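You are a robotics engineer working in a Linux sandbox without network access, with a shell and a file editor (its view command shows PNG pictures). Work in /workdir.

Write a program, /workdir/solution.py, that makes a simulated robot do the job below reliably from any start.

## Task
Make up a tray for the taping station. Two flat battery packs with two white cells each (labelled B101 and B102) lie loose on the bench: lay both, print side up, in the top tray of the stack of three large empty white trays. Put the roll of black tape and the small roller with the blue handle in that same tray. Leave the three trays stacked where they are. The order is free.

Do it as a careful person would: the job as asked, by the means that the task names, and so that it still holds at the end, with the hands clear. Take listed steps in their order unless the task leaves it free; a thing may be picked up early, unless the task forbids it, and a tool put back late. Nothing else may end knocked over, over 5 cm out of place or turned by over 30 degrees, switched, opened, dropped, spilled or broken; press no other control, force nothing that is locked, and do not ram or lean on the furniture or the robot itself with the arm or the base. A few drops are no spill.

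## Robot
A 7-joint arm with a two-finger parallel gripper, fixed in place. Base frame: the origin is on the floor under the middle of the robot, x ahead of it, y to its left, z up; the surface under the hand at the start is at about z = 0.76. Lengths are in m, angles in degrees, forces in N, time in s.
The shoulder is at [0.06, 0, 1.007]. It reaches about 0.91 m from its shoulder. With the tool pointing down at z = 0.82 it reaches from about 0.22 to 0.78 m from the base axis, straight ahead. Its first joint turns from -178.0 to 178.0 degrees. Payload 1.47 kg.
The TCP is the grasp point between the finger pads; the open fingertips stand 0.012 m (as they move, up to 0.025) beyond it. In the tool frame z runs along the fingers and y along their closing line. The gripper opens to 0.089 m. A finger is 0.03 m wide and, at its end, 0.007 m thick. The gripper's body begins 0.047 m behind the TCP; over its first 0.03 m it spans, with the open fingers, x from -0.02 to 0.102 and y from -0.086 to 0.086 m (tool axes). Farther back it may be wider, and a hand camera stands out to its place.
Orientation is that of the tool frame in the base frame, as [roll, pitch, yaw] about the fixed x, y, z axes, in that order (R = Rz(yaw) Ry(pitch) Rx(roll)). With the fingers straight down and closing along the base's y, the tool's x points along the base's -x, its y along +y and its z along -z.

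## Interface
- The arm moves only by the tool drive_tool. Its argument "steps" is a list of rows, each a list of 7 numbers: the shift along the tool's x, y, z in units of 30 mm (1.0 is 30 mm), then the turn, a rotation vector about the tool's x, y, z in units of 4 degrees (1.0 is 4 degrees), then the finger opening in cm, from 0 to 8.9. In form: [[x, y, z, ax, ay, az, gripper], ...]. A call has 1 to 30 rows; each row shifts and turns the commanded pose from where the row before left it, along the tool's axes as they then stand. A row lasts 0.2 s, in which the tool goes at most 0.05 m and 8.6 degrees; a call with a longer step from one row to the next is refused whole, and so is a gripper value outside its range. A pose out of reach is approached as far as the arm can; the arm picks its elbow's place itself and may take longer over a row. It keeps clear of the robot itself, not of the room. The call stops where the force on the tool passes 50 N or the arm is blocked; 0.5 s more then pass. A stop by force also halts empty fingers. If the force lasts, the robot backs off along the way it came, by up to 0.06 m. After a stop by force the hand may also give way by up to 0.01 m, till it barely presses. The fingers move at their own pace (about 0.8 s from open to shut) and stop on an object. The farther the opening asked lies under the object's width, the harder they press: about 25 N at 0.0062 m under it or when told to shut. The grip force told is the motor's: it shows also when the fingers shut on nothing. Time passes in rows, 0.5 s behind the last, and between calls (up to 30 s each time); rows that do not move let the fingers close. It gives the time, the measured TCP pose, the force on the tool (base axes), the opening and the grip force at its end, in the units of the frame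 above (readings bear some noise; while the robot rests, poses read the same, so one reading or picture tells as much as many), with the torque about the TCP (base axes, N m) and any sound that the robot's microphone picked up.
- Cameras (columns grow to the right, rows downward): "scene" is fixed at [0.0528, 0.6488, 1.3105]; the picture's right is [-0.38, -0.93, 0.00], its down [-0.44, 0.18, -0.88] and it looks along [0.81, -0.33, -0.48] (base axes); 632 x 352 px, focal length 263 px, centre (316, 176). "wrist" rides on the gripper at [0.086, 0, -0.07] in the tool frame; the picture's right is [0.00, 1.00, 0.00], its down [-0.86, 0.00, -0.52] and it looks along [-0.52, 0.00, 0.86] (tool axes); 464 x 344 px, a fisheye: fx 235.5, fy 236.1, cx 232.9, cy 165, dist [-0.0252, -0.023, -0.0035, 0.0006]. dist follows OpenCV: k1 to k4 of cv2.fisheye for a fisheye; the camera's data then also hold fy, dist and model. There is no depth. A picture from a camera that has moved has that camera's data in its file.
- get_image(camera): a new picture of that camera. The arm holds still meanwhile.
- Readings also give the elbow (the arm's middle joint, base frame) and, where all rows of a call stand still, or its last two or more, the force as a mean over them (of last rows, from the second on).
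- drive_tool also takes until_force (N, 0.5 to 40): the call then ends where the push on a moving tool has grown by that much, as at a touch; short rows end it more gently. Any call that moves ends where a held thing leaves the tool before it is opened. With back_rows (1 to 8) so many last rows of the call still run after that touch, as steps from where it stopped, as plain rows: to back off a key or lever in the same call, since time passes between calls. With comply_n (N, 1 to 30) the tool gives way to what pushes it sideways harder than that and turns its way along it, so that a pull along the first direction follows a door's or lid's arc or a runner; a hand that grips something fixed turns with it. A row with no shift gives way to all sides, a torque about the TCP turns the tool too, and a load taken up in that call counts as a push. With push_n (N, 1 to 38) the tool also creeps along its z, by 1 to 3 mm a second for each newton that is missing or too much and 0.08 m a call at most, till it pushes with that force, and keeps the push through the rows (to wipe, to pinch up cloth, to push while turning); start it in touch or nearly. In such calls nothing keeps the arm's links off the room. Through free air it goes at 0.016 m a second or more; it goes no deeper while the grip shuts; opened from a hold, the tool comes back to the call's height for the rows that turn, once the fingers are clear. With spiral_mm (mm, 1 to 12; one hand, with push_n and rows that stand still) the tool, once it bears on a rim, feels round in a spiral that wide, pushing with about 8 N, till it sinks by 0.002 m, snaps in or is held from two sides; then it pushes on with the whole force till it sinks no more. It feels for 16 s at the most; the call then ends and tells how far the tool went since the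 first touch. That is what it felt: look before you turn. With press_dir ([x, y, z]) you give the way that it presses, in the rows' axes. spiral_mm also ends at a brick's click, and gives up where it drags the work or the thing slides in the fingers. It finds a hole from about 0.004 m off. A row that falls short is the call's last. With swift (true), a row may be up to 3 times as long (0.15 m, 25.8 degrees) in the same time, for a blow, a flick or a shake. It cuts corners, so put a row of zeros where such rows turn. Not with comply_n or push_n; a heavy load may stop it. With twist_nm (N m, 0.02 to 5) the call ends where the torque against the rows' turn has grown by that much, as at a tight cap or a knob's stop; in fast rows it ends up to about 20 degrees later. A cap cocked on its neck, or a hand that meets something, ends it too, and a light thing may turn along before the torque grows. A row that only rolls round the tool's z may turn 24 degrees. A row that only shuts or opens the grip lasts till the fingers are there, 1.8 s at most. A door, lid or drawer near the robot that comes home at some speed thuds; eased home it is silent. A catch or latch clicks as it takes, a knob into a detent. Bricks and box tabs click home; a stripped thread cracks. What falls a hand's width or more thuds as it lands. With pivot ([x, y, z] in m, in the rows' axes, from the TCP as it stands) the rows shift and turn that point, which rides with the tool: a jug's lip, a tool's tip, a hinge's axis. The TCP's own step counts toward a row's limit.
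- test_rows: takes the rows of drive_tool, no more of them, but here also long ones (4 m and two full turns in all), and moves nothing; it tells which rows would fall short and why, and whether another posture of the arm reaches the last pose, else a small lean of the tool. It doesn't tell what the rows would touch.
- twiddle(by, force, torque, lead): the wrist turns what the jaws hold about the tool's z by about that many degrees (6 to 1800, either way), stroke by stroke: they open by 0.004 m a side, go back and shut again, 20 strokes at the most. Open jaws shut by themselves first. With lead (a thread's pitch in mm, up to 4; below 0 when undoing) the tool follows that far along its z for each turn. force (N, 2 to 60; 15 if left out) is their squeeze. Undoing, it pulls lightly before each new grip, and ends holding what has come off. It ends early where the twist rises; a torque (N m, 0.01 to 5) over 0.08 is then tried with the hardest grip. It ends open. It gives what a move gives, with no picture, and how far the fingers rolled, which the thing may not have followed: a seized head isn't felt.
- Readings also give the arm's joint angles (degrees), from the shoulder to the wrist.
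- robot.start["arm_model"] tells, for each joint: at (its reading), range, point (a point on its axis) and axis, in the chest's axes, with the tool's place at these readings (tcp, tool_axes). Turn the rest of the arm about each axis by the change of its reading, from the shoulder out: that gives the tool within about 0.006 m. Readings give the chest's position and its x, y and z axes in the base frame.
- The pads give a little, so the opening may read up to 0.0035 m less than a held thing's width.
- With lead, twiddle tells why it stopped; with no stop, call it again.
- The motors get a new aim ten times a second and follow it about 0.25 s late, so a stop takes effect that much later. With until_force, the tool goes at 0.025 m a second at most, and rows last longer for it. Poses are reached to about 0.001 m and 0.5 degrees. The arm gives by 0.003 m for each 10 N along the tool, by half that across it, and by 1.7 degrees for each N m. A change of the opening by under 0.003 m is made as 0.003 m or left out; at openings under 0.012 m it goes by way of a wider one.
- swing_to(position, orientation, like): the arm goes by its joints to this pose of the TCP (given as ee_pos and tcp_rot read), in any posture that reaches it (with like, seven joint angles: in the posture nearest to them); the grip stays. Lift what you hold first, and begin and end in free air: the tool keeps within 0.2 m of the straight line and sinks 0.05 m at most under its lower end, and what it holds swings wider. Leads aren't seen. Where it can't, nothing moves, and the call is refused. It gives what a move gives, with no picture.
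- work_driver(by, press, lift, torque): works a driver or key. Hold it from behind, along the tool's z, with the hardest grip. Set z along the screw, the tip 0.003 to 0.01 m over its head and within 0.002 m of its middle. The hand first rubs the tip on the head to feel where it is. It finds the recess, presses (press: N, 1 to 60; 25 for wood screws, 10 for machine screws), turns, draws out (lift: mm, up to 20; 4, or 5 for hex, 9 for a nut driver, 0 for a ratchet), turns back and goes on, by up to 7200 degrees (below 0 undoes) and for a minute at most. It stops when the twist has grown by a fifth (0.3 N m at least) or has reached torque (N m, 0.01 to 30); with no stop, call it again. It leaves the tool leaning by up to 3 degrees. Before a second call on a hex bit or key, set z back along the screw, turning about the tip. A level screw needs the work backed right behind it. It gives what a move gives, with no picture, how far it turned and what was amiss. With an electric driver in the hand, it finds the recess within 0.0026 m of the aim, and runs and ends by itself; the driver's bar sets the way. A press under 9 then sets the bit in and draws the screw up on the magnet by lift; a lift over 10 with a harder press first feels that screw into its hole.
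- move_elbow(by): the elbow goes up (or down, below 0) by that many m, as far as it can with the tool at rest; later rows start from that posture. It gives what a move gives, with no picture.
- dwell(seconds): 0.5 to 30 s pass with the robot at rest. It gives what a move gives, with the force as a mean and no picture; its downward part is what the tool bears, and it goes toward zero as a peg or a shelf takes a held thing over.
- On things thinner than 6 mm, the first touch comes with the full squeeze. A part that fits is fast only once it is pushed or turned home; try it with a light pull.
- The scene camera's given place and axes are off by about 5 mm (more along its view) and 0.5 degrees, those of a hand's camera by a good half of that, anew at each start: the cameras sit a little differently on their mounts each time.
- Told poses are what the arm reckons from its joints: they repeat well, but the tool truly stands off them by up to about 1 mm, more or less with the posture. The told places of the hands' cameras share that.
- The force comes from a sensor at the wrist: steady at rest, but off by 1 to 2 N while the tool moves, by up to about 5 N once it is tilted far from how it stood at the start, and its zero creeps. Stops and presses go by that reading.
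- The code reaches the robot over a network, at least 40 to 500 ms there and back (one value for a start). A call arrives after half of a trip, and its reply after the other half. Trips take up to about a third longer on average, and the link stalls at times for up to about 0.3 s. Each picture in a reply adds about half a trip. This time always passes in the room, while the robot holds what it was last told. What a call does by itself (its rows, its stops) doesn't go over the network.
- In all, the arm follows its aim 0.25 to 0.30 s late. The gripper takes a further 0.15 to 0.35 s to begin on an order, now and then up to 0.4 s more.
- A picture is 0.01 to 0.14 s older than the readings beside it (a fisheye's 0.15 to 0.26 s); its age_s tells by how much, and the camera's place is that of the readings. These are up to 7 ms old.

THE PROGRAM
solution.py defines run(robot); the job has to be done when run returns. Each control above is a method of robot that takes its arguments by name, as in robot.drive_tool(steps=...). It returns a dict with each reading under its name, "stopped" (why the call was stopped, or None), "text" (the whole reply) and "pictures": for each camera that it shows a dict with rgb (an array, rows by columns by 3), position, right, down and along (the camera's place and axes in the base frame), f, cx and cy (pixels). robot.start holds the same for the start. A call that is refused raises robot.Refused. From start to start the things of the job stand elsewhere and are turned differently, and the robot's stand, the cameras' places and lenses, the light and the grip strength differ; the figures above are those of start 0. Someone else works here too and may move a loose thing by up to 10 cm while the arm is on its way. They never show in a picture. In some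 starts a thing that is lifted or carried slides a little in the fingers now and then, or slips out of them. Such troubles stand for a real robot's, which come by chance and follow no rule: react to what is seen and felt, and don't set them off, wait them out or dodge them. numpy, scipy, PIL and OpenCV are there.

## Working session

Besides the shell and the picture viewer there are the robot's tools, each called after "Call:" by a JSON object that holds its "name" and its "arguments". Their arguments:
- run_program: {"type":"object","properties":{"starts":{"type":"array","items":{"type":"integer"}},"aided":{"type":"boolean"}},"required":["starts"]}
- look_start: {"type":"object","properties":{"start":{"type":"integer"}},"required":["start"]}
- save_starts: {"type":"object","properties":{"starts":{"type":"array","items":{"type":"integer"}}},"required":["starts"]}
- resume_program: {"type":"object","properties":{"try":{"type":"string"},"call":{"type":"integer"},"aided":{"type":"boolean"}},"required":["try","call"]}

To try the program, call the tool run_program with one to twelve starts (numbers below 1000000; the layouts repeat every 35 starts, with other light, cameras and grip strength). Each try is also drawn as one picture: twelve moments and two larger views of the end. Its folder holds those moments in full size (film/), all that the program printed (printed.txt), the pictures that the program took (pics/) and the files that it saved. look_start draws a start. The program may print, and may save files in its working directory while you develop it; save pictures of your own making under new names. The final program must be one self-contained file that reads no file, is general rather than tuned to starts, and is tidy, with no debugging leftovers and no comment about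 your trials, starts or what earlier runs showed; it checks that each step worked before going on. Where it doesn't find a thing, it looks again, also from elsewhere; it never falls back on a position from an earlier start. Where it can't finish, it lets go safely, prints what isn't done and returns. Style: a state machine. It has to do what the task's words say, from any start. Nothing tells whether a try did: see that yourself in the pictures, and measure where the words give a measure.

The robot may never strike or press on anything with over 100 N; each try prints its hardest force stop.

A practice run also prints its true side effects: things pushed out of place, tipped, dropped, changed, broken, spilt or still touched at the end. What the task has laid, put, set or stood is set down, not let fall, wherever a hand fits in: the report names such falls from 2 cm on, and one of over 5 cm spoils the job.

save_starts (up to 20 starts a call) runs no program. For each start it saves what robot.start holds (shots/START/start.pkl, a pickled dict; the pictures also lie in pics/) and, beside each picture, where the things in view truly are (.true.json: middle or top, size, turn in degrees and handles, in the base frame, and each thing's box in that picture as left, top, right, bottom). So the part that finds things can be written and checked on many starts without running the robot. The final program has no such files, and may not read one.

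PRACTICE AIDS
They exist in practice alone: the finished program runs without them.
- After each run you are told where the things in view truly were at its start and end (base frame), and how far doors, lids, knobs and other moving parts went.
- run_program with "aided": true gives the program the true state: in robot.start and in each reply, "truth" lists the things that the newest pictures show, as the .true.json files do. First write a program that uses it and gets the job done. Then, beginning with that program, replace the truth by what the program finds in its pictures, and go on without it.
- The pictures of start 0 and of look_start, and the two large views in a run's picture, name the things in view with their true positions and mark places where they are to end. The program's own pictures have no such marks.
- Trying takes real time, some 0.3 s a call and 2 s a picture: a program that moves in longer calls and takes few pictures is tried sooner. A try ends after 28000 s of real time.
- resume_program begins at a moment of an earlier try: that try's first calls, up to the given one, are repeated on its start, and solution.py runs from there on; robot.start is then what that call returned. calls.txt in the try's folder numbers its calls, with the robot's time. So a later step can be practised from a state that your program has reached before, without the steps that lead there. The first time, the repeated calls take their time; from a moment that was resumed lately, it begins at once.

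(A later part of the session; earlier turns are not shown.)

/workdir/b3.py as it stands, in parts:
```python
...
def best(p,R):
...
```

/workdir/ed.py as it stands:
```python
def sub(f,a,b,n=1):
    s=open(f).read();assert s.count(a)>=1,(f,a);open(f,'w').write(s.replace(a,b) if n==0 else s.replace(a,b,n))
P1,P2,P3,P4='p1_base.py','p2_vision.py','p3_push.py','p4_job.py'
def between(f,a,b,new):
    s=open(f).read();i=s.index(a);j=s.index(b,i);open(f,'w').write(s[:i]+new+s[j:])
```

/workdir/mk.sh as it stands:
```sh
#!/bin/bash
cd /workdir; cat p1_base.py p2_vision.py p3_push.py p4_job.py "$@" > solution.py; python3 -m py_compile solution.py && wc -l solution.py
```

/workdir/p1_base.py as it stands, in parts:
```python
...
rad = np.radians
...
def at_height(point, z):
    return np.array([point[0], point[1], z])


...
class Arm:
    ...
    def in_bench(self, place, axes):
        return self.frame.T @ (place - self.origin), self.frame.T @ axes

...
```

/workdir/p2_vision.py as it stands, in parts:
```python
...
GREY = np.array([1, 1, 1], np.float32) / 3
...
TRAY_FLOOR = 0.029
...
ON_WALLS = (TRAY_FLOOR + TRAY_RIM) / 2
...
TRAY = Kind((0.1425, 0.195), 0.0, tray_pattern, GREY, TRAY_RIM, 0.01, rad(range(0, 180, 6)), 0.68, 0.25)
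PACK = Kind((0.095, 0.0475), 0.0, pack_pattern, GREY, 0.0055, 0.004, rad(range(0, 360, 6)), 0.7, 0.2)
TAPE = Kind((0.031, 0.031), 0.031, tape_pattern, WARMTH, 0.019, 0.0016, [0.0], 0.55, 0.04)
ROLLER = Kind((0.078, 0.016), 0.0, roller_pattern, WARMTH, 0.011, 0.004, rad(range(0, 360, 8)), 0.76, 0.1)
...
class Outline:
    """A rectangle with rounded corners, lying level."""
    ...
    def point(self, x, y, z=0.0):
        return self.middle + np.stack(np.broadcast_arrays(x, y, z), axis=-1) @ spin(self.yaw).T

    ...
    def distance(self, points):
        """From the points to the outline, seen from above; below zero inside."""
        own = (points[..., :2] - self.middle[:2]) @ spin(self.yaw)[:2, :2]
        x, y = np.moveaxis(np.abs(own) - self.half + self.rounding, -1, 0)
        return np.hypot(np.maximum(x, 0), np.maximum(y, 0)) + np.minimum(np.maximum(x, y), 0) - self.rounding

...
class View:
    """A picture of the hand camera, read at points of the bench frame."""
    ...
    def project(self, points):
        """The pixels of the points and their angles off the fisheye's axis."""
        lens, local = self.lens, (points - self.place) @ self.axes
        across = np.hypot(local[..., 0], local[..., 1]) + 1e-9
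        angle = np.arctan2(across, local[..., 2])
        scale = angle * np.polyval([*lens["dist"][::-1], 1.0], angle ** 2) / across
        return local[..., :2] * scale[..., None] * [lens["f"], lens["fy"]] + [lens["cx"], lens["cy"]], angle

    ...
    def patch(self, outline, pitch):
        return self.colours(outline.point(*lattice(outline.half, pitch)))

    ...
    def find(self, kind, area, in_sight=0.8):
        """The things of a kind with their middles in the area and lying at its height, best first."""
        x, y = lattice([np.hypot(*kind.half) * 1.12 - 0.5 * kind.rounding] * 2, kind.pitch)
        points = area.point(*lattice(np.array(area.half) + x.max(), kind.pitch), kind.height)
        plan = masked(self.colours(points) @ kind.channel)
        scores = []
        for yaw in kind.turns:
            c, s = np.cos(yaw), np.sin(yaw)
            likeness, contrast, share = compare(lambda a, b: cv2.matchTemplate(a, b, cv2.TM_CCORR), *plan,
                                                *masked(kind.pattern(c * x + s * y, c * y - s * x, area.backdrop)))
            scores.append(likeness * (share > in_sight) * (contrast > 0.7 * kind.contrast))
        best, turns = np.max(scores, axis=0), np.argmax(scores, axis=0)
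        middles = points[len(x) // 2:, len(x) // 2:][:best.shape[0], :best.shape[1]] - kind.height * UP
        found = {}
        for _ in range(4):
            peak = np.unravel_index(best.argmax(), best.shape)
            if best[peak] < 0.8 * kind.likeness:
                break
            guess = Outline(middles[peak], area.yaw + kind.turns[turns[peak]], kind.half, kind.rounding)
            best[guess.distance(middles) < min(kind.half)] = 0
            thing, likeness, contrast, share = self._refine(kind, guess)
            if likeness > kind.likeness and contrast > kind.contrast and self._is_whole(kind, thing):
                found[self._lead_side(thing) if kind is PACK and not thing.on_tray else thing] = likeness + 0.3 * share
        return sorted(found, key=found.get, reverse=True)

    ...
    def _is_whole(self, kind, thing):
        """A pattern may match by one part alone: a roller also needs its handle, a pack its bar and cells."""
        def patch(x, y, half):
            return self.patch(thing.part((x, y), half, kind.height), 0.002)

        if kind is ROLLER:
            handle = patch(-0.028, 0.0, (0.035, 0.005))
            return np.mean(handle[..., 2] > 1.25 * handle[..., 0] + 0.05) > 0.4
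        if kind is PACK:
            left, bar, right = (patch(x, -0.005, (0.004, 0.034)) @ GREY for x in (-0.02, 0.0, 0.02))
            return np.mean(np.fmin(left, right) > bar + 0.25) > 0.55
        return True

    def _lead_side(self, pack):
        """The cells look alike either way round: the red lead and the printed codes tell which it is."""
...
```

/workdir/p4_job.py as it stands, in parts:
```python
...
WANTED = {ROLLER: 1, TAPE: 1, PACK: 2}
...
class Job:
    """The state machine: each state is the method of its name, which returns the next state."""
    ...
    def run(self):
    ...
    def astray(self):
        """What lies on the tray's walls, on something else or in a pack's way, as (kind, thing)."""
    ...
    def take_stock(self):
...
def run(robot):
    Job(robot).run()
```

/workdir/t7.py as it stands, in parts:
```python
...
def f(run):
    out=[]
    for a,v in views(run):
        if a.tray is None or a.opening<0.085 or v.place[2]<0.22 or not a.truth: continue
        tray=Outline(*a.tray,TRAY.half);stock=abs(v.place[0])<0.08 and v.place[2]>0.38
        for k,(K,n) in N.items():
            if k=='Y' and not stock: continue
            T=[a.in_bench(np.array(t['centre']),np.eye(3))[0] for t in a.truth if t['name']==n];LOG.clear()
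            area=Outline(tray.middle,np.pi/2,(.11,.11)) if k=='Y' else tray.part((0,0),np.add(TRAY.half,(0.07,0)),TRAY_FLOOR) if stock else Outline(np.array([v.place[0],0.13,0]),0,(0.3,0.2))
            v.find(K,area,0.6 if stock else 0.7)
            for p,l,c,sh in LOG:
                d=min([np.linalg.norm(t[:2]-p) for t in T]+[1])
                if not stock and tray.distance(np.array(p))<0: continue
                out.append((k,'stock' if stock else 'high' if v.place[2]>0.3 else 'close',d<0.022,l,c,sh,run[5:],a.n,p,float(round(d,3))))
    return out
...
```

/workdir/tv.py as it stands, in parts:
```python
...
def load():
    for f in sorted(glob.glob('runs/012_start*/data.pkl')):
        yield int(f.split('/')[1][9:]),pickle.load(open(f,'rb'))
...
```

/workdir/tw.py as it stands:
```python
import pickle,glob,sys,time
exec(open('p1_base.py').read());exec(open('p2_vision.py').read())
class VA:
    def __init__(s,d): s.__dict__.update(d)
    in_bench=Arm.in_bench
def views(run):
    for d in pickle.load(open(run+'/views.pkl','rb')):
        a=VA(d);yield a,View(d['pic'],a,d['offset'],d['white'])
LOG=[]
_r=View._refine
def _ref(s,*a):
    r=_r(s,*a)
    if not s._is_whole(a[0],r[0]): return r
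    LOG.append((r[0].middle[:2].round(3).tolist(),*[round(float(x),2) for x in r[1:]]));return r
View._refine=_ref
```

```bash
cd /workdir && cat > t9.py <<'EOF'
from tw import *
from multiprocessing import Pool
exec(open('p3_push.py').read());exec(open('p4_job.py').read())
cv2.setNumThreads(1)
N={PACK:'plain battery pack',TAPE:'insulating tape',ROLLER:'tape roller'}
def f(run):
    out=[];last=None;n=0
    for a,v in views(run):
        if a.tray is None or a.opening<0.085 or not a.truth or not(abs(v.place[0])<0.08 and v.place[2]>0.38 and v.place[1]>0.15): continue
        j=Job.__new__(Job);j.tray=Outline(*a.tray,TRAY.half);j.stowed={k:[] for k in WANTED};j.kind=None;j.setbacks=Counter({k:99 for k in WANTED})
        j.sight_tray=lambda *x:v;t0=time.process_time();j.take_stock();dt=time.process_time()-t0;A=[t for _,t in j.astray()];n+=1
        L=[]
        for K,nm in N.items():
            T=[(a.in_bench(np.array(t['centre']),np.eye(3))[0],t['tilt']) for t in a.truth if t['name']==nm]
            for o in j.stowed[K]:
                d,p,tilt=min([(np.linalg.norm((p-o.middle)[:2]),p,tl) for p,tl in T]+[(1,0,0)],key=lambda x:x[0])
                if d>0.02: L.append(f'FALSE {nm[-6:]} {o.middle[:2].round(2)} d{d:.2f}')
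                elif (o in A)!=(tilt>(6 if K is ROLLER else 1.5)): L.append(f'{nm[-6:]} {"astray" if o in A else "OK"} tilt{tilt} {p.round(3)}')
            for p,tl in T:
                if (j.tray.distance(p)<0 or j.tray.distance(p)<0.1 and tl>6) and not any(np.linalg.norm((p-o.middle)[:2])<0.02 for o in j.stowed[K]): L.append(f'MISS {nm[-6:]} {p.round(2)} t{tl}')
        if L and L!=last: out.append(f'{run[5:]} {a.n} {L}')
        last=L
    return out+[f'{run[5:]} n={n} dt={dt:.1f}'] if n else []
print('\n'.join(sum(Pool(8).map(f,[r for g in sys.argv[1:] for r in glob.glob(g)]),[])))
EOF
OMP_NUM_THREADS=1 python3 t9.py 'runs/02*'
```

```text
multiprocessing.pool.RemoteTraceback: 
"""
Traceback (most recent call last):
  File "/workdir/t9.py", line 8, in f
    for a,v in views(run):
               ~~~~~^^^^^
  File "/workdir/tw.py", line 7, in views
    for d in pickle.load(open(run+'/views.pkl','rb')):
                         ~~~~^^^^^^^^^^^^^^^^^^^^^^^
FileNotFoundError: [Errno 2] No such file or directory: 'runs/020_start18/views.pkl'
"""

The above exception was the direct cause of the following exception:

Traceback (most recent call last):
  File "/workdir/t9.py", line 24, in <module>
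    print('\n'.join(sum(Pool(8).map(f,[r for g in sys.argv[1:] for r in glob.glob(g)]),[])))
                        ~~~~~~~~~~~^^^^^^^^^^^^^^^^^^^^^^^^^^^^^^^^^^^^^^^^^^^^^^^^^^^
FileNotFoundError: [Errno 2] No such file or directory: 'runs/020_start18/views.pkl'
```

```bash
cd /workdir && OMP_NUM_THREADS=1 python3 t9.py 'runs/021*' 'runs/022*'
```

```text
021_start18 n=5 dt=0.4
021_start11 n=6 dt=0.4
021_start9 n=5 dt=0.4
021_start33 n=5 dt=0.4
021_start1 n=5 dt=0.4
021_start2 50 ['roller astray tilt0 [0.137 0.152 0.052]']
021_start2 n=8 dt=0.4
021_start3 26 ['FALSE y pack [-0.14  0.09] d0.27']
021_start3 n=4 dt=0.4
021_start29 n=4 dt=0.4
022_start8 25 ['FALSE roller [0.22 0.26] d0.03']
022_start8 40 ['FALSE roller [0.14 0.22] d0.06', 'MISS roller [0.2  0.19 0.03] t66']
022_start8 58 ['roller OK tilt45 [0.104 0.356 0.04 ]']
022_start8 197 ['MISS y pack [-0.17  0.13  0.04] t19']
022_start8 n=30 dt=0.4
022_start29 22 ['roller OK tilt90 [0.1   0.163 0.042]']
022_start29 133 ['FALSE y pack [-0.07  0.28] d0.06', 'MISS y pack [-0.03  0.33  0.03] t0', 'roller OK tilt90 [0.1   0.163 0.042]']
022_start29 148 ['roller OK tilt90 [0.1   0.163 0.042]']
022_start29 n=9 dt=0.4
022_start1 38 ['roller OK tilt90 [0.107 0.169 0.042]']
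022_start1 117 ['y pack OK tilt4 [-0.022  0.319  0.035]', 'roller OK tilt90 [0.107 0.169 0.042]']
022_start1 147 ['FALSE y pack [-0.07  0.28] d0.06', 'MISS y pack [-0.02  0.32  0.03] t0', 'roller OK tilt90 [0.107 0.169 0.042]']
022_start1 162 ['roller OK tilt90 [0.107 0.169 0.042]']
022_start1 264 ['FALSE y pack [-0.11  0.15] d0.10', 'MISS y pack [-0.21  0.12  0.03] t15', 'roller OK tilt90 [0.107 0.169 0.042]']
022_start1 277 ['FALSE y pack [-0.14  0.15] d0.11', 'roller OK tilt90 [0.107 0.169 0.042]']
022_start1 n=30 dt=0.4
022_start19 117 ['FALSE y pack [-0.1   0.46] d0.37', 'MISS g tape [-0.17  0.19  0.02] t18']
022_start19 145 ['FALSE y pack [-0.1   0.46] d0.36', 'MISS y pack [0.05 0.13 0.04] t4', 'g tape OK tilt4 [0.076 0.132 0.054]']
022_start19 244 ['MISS y pack [0.05 0.13 0.04] t4', 'g tape OK tilt4 [0.076 0.132 0.054]']
022_start19 n=21 dt=0.4
022_start25 93 ['roller astray tilt0 [0.103 0.175 0.038]']
022_start25 110 ['MISS g tape [-0.18  0.18  0.03] t90', 'roller astray tilt0 [0.103 0.175 0.038]']
022_start25 125 ['MISS g tape [-0.18  0.18  0.03] t90']
022_start25 n=9 dt=0.4
022_start0 22 ['roller OK tilt177 [0.086 0.179 0.041]']
022_start0 126 ['roller OK tilt177 [0.085 0.181 0.041]']
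022_start0 143 ['g tape astray tilt0 [-0.183  0.181  0.009]', 'roller OK tilt177 [0.085 0.181 0.041]']
022_start0 157 ['MISS g tape [-0.17  0.18  0.02] t31', 'roller OK tilt177 [0.085 0.181 0.041]']
022_start0 316 ['MISS y pack [-0.17  0.12  0.04] t19', 'MISS g tape [-0.17  0.19  0.02] t18', 'roller OK tilt177 [0.085 0.181 0.041]']
022_start0 n=37 dt=0.4
```

```bash
cd /workdir && cat > sv.py <<'EOF'
from tw import *
ims=[]
for arg in sys.argv[1:]:
    run,n=arg.split(':');d=[d for d in pickle.load(open('runs/'+run+'/views.pkl','rb')) if d['n']==int(n)][0]
    v=View(d['pic'],VA(d),d['offset'],d['white']);c=np.array([np.clip(v.place[0],-.7,.7),0.24,0.036])
    m=np.nan_to_num(v.patch(Outline(c,0,(0.33,0.25)),0.002))[::-1,:,::-1]
    m=np.ascontiguousarray(np.clip(m*225,0,255).astype('u1'));cv2.putText(m,arg,(2,12),0,0.45,(0,255,255))
    for z,col in((TRAY_FLOOR,(0,255,0)),(ON_WALLS,(0,0,255))):
        LOG.clear()
        for o in v.find(PACK,Outline(at_height(c,z),0,(0.22,0.22)),0.6):
            P=o.point(np.array([1,1,-1,-1])*.095,np.array([1,-1,-1,1])*.0475)
            cv2.polylines(m,[np.column_stack([(P[:,0]-c[0]+.33)/.002,(0.49-P[:,1])/.002]).astype('i4')],False,col)
        print(arg,z,LOG)
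    ims.append(m)
while len(ims)%3: ims.append(ims[0]*0)
cv2.imwrite('v/a.png',np.vstack([np.hstack(ims[i:i+3]) for i in range(0,len(ims),3)]))
EOF
python3 sv.py 021_start3:26 022_start29:133 022_start1:147 022_start1:264 022_start19:117 022_start8:197
```

```text
021_start3:26 0.029 []
021_start3:26 0.036 [([-0.143, 0.09], 0.8, 0.51, 0.6)]
022_start29:133 0.029 [([-0.027, 0.326], 0.69, 0.48, 1.0)]
022_start29:133 0.036 [([-0.072, 0.284], 0.87, 0.56, 1.0)]
022_start1:147 0.029 [([-0.023, 0.322], 0.68, 0.52, 1.0)]
022_start1:147 0.036 [([-0.07, 0.282], 0.87, 0.66, 1.0)]
022_start1:264 0.029 [([-0.029, 0.325], 0.84, 0.63, 1.0)]
022_start1:264 0.036 [([-0.029, 0.324], 0.94, 0.74, 1.0), ([-0.114, 0.154], 0.77, 0.54, 0.88)]
022_start19:117 0.029 [([0.051, 0.123], 0.68, 0.52, 0.94)]
022_start19:117 0.036 [([0.052, 0.125], 0.94, 0.68, 1.0), ([-0.103, 0.465], 0.97, 0.7, 0.56)]
022_start8:197 0.029 [([-0.022, 0.138], 0.65, 0.51, 1.0)]
022_start8:197 0.036 [([-0.022, 0.141], 0.82, 0.67, 1.0), ([-0.168, 0.147], 0.62, 0.6, 0.84)]
```

View /workdir/v/a.png

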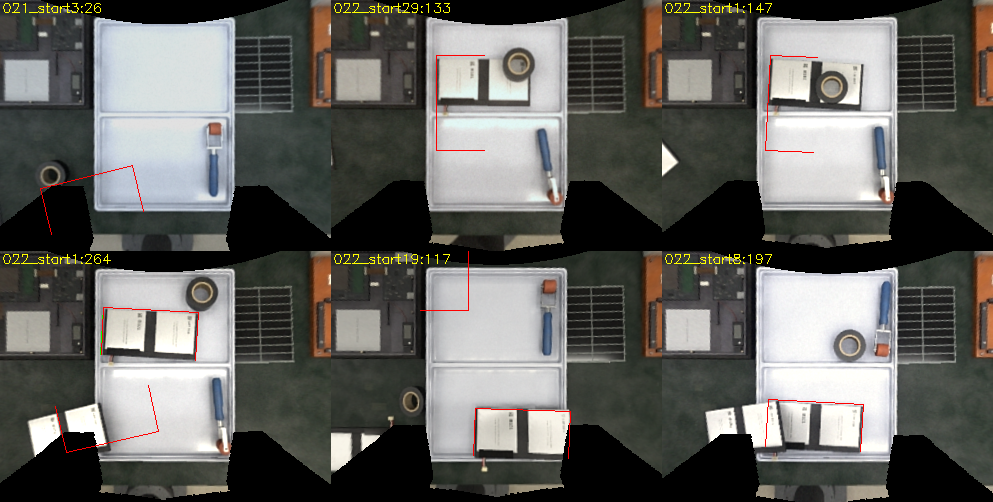

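```bash
cd /workdir && cat > e9.py <<'EOF'
from ed import *
between(P2,'            left, bar, right =','        return True\n\n    def _lead','''            left, bar, right = (patch(x, -0.005, (0.004, 0.034)) @ GREY for x in (-0.02, 0.0, 0.02))
            ends = [(patch(x, -0.005, (0.012, 0.034)) @ GREY).min(axis=1, keepdims=True) for x in (-0.092, 0.092)]
            return np.mean(np.minimum(left, right) > np.fmax(bar + 0.25, np.fmax(*ends) + 0.12)) > 0.5
''')
sub(P2,'a pack its bar and cells','a pack its bar and ends')
EOF
python3 e9.py; OMP_NUM_THREADS=1 python3 t9.py 'runs/021*' 'runs/022*' | grep -v "n=" | sed "s/'roller OK[^']*'//" | grep -v '\[\]'; OMP_NUM_THREADS=1 python3 t7.py 'runs/021*' 'runs/022*' | grep -A1 '^P' | cut -c1-300
```

```text
021_start2 50 ['roller astray tilt0 [0.137 0.152 0.052]']
022_start8 25 ['FALSE roller [0.22 0.26] d0.03']
022_start8 40 ['FALSE roller [0.14 0.22] d0.06', 'MISS roller [0.2  0.19 0.03] t66']
022_start8 197 ['MISS y pack [-0.17  0.13  0.04] t19', 'MISS y pack [-0.02  0.13  0.03] t0']
022_start29 133 ['MISS y pack [-0.03  0.33  0.03] t0', 'g tape astray tilt0 [0.042 0.356 0.044]', ]
022_start1 117 ['y pack OK tilt4 [-0.022  0.319  0.035]', ]
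022_start1 147 ['MISS y pack [-0.02  0.32  0.03] t0', 'g tape astray tilt0 [0.009 0.315 0.044]', ]
022_start1 264 ['MISS y pack [-0.21  0.12  0.03] t15', ]
022_start19 117 ['MISS g tape [-0.17  0.19  0.02] t18']
022_start19 145 ['MISS y pack [0.05 0.13 0.04] t4', 'g tape OK tilt4 [0.076 0.132 0.054]']
022_start25 93 ['roller astray tilt0 [0.103 0.175 0.038]']
022_start25 110 ['MISS g tape [-0.18  0.18  0.03] t90', 'roller astray tilt0 [0.103 0.175 0.038]']
022_start25 125 ['MISS g tape [-0.18  0.18  0.03] t90']
022_start0 143 ['g tape astray tilt0 [-0.183  0.181  0.009]', ]
022_start0 157 ['MISS g tape [-0.17  0.18  0.02] t31', ]
022_start0 316 ['MISS y pack [-0.17  0.12  0.04] t19', 'MISS y pack [-0.02  0.16  0.03] t0', 'MISS g tape [-0.17  0.19  0.02] t18', ]
022_start0 398 ['MISS y pack [-0.17  0.12  0.04] t19', 'MISS g tape [-0.17  0.19  0.02] t18', ]
022_start0 409 ['MISS y pack [-0.17  0.12  0.04] t19', 'MISS y pack [-0.02  0.16  0.03] t0', 'MISS g tape [-0.17  0.19  0.02] t18', ]
022_start0 464 ['MISS y pack [-0.17  0.12  0.04] t19', 'MISS g tape [-0.17  0.19  0.02] t18', ]
022_start0 475 ['MISS y pack [-0.17  0.12  0.04] t19', 'MISS y pack [-0.02  0.16  0.03] t0', 'MISS g tape [-0.17  0.19  0.02] t18', ]
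022_start0 486 ['MISS y pack [-0.17  0.12  0.04] t19', 'MISS g tape [-0.17  0.19  0.02] t18', ]
022_start0 519 ['MISS y pack [-0.17  0.12  0.04] t19', 'MISS y pack [-0.02  0.16  0.03] t0', 'MISS g tape [-0.17  0.19  0.02] t18', ]
022_start0 530 ['MISS y pack [-0.17  0.12  0.04] t19', 'MISS g tape [-0.17  0.19  0.02] t18', ]
022_start0 541 ['MISS y pack [-0.17  0.12  0.04] t19', 'MISS y pack [-0.02  0.16  0.03] t0', 'MISS g tape [-0.17  0.19  0.02] t18', ]
022_start0 563 ['MISS y pack [-0.17  0.12  0.04] t19', 'MISS g tape [-0.17  0.19  0.02] t18', ]
P stock 158 minc 0.42 true low [0.56, 0.56, 0.57, 0.65, 0.65, 0.65] ('022_start19', 252) 
     false high [] []
P high 108 minc 0.57 true low [0.78, 0.78, 0.78, 0.78, 0.78, 0.78] ('022_start1', 303) 
     false high [0.72, 0.72, 0.72, 0.72, 0.73, 0.73] [(0.73, 0.4, 0.71, '022_start19', 291, [-0.768, 0.153], 0.053), (0.73, 0.4, 0.71, '022_start19', 315, [-0.769, 0.153], 0.053)]
P close 224 minc 0.58 true low [0.78, 0.79, 0.79, 0.79, 0.81, 0.81] ('022_start1', 268) 
     false high [0.6, 0.6, 0.6, 0.61, 0.61, 0.69] [(0.61, 0.33, 0.97, '022_start19', 333, [-0.859, 0.138], 0.086), (0.69, 0.39, 0.84, '021_start33', 140, [-0.776, 0.128], 0.028)]
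```

```bash
cd /workdir && sed -i 's/np.add(TRAY.half,(0.07,0)),TRAY_FLOOR)/np.add(TRAY.half,(0.08,0.03)),ON_WALLS)/' t7.py && sed -i 's/^cv2.setNumThreads(1)/cv2.setNumThreads(1)\nfor K in (PACK,TAPE,ROLLER): object.__setattr__(K,"likeness",K.likeness*0.75)/' t7.py && OMP_NUM_THREADS=1 python3 t7.py 'runs/021*' 'runs/022*' | cut -c1-260
```

```text
P stock 242 minc 0.49 true low [0.6, 0.6, 0.6, 0.6, 0.6, 0.6] ('022_start0', 442) 
     false high [0.76, 0.76] [(0.76, 0.6, 0.75, '021_start29', 25, [0.236, 0.152], 0.038), (0.76, 0.6, 0.75, '022_start29', 22, [0.236, 0.152], 0.038)]
P high 108 minc 0.57 true low [0.78, 0.78, 0.78, 0.78, 0.78, 0.78] ('022_start1', 303) 
     false high [0.72, 0.72, 0.72, 0.72, 0.73, 0.73] [(0.73, 0.4, 0.71, '022_start19', 291, [-0.768, 0.153], 0.053), (0.73, 0.4, 0.71, '022_start19', 315, [-0.769, 0.153], 0.053)]
P close 224 minc 0.58 true low [0.78, 0.79, 0.79, 0.79, 0.81, 0.81] ('022_start1', 268) 
     false high [0.6, 0.6, 0.6, 0.61, 0.61, 0.69] [(0.61, 0.33, 0.97, '022_start19', 333, [-0.859, 0.138], 0.086), (0.69, 0.39, 0.84, '021_start33', 140, [-0.776, 0.128], 0.028)]
T stock 102 minc 0.09 true low [0.54, 0.56, 0.57, 0.57, 0.59, 0.73] ('022_start8', 96) 
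     false high [0.51, 0.52, 0.52, 0.52, 0.53, 0.54] [(0.53, 0.08, 1.0, '022_start25', 82, [-0.213, 0.203], 0.026), (0.54, 0.07, 1.0, '022_start25', 22, [-0.214, 0.203], 0.025)]
T high 29 minc 0.08 true low [0.59, 0.7, 0.7, 0.71, 0.71, 0.71] ('022_start0', 318) 
     false high [0.35, 0.35] [(0.35, 0.05, 0.75, '022_start8', 347, [-0.743, 0.168], 0.801), (0.35, 0.05, 0.77, '022_start8', 355, [-0.743, 0.167], 0.801)]
T close 54 minc 0.06 true low [0.44, 0.45, 0.48, 0.49, 0.66, 0.66] ('022_start0', 295) 
     false high [0.38, 0.38, 0.39, 0.39, 0.39, 0.4] [(0.39, 0.12, 0.73, '022_start29', 79, [0.358, 0.283], 0.631), (0.4, 0.07, 0.84, '022_start19', 133, [-0.0, 0.061], 0.115)]
R stock 174 minc 0.14 true low [0.82, 0.83, 0.84, 0.84, 0.85, 0.85] ('022_start29', 220) 
     false high [0.91, 0.91, 0.91, 0.91, 0.91, 0.91] [(0.91, 0.22, 0.72, '022_start8', 241, [0.116, 0.411], 0.056), (0.91, 0.22, 0.74, '022_start8', 461, [0.115, 0.411], 0.056)]
R high 21 minc 0.2 true low [0.84, 0.87, 0.91, 0.92, 0.92, 0.92] ('022_start8', 42) 
     false high [] []
R close 25 minc 0.17 true low [0.82, 0.88, 0.88, 0.88, 0.92, 0.92] ('022_start8', 44) 
     false high [] []
Y stock 179 minc 0.45 true low [0.73, 0.73, 0.73, 0.74, 0.74, 0.74] ('022_start8', 197) 
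     false high [0.58, 0.58, 0.59, 0.61, 0.7, 0.7] [(0.7, 0.38, 0.64, '022_start19', 252, [0.05, 0.204], 0.075), (0.7, 0.4, 0.64, '022_start19', 363, [0.05, 0.204], 0.075)]
```

```bash
cd /workdir && cat > e9.py <<'EOF'
from ed import *
sub(P2,'rad(range(0, 360, 6)), 0.7, 0.2)','rad(range(0, 360, 6)), 0.76, 0.2)')
sub(P2,'''        found = {}
        for _ in range(4):''','''        found, needed = {}, kind.likeness * (0.8 if kind is PACK and area.backdrop is None else 1.0)
        for _ in range(4):''')
sub(P2,'if best[peak] < 0.8 * kind.likeness:','if best[peak] < 0.8 * needed:')
sub(P2,'if likeness > kind.likeness and contrast','if likeness > needed and contrast')
EOF
python3 e9.py; grep -n "FORCED" runs/022_start25/log.txt runs/022_start0/log.txt runs/022_start19/log.txt; cat > te2.py <<'EOF'
from tw import *
ims=[]
for run in ('runs/022_start25','runs/022_start0','runs/022_start19'):
    k=0
    for a,v in views(run):
        T=[(a.in_bench(np.array(t['centre']),np.eye(3))[0],t['tilt']) for t in (a.truth or []) if t['name']=='insulating tape' and 10<t['tilt']<170]
        if not T or v.place[2]<0.3 or k>=6: continue
        k+=1
        p=v.project(T[0][0][None])[0][0];im=cv2.getRectSubPix(v.lens['rgb'],(56,56),tuple(map(float,p)))[...,::-1]
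        im=cv2.resize(im,(168,168),interpolation=cv2.INTER_CUBIC);cv2.putText(im,f'{a.n} {v.place[0]:.2f},{v.place[1]:.2f} t{T[0][1]}',(2,12),0,.4,(0,255,255));ims.append(im)
while len(ims)%6: ims.append(ims[0]*0)
cv2.imwrite('v/a.png',np.vstack([np.hstack(ims[i:i+6]) for i in range(0,len(ims),6)]))
EOF
python3 te2.py
```

```text
runs/022_start25/log.txt:10:[17 28s]   FORCED at [0.103, 0.1775, 0.0972] roller
runs/022_start25/log.txt:41:[77 141s]   FORCED at [-0.0235, 0.2691, 0.1393] battery pack
runs/022_start25/log.txt:60:[105 189s]   FORCED at [-0.1516, 0.1816, 0.0927] roll of tape
runs/022_start25/log.txt:105:[198 359s]   FORCED at [-0.0819, 0.1808, 0.1591] battery pack
runs/022_start0/log.txt:10:[17 35s]   FORCED at [0.1167, 0.1711, 0.1002] roller
runs/022_start0/log.txt:59:[121 287s]   FORCED at [-0.0221, 0.1374, 0.1419] battery pack
runs/022_start0/log.txt:72:[138 321s]   FORCED at [-0.1709, 0.1806, 0.0927] roll of tape
runs/022_start0/log.txt:83:[152 349s]   FORCED at [-0.1675, 0.1789, 0.0927] roll of tape
runs/022_start0/log.txt:215:[311 674s]   FORCED at [-0.1735, 0.1041, 0.1428] battery pack
runs/022_start19/log.txt:10:[18 32s]   FORCED at [0.0955, 0.1654, 0.1004] roller
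runs/022_start19/log.txt:19:[32 57s]   FORCED at [0.0924, 0.2101, 0.1002] roller
runs/022_start19/log.txt:50:[95 165s]   FORCED at [0.0549, 0.1035, 0.1425] battery pack
runs/022_start19/log.txt:62:[112 194s]   FORCED at [-0.1725, 0.1869, 0.0927] roll of tape
runs/022_start19/log.txt:73:[126 218s]   FORCED at [-0.0635, 0.1619, 0.0927] roll of tape
```

View /workdir/v/a.png

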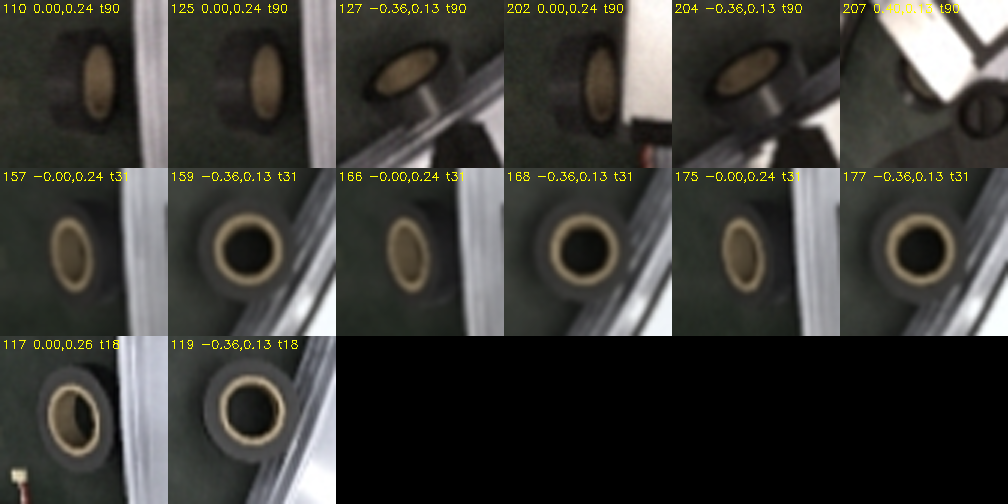

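```bash
cd /workdir && ./mk.sh dbg.py
```

```text
1497 solution.py
```

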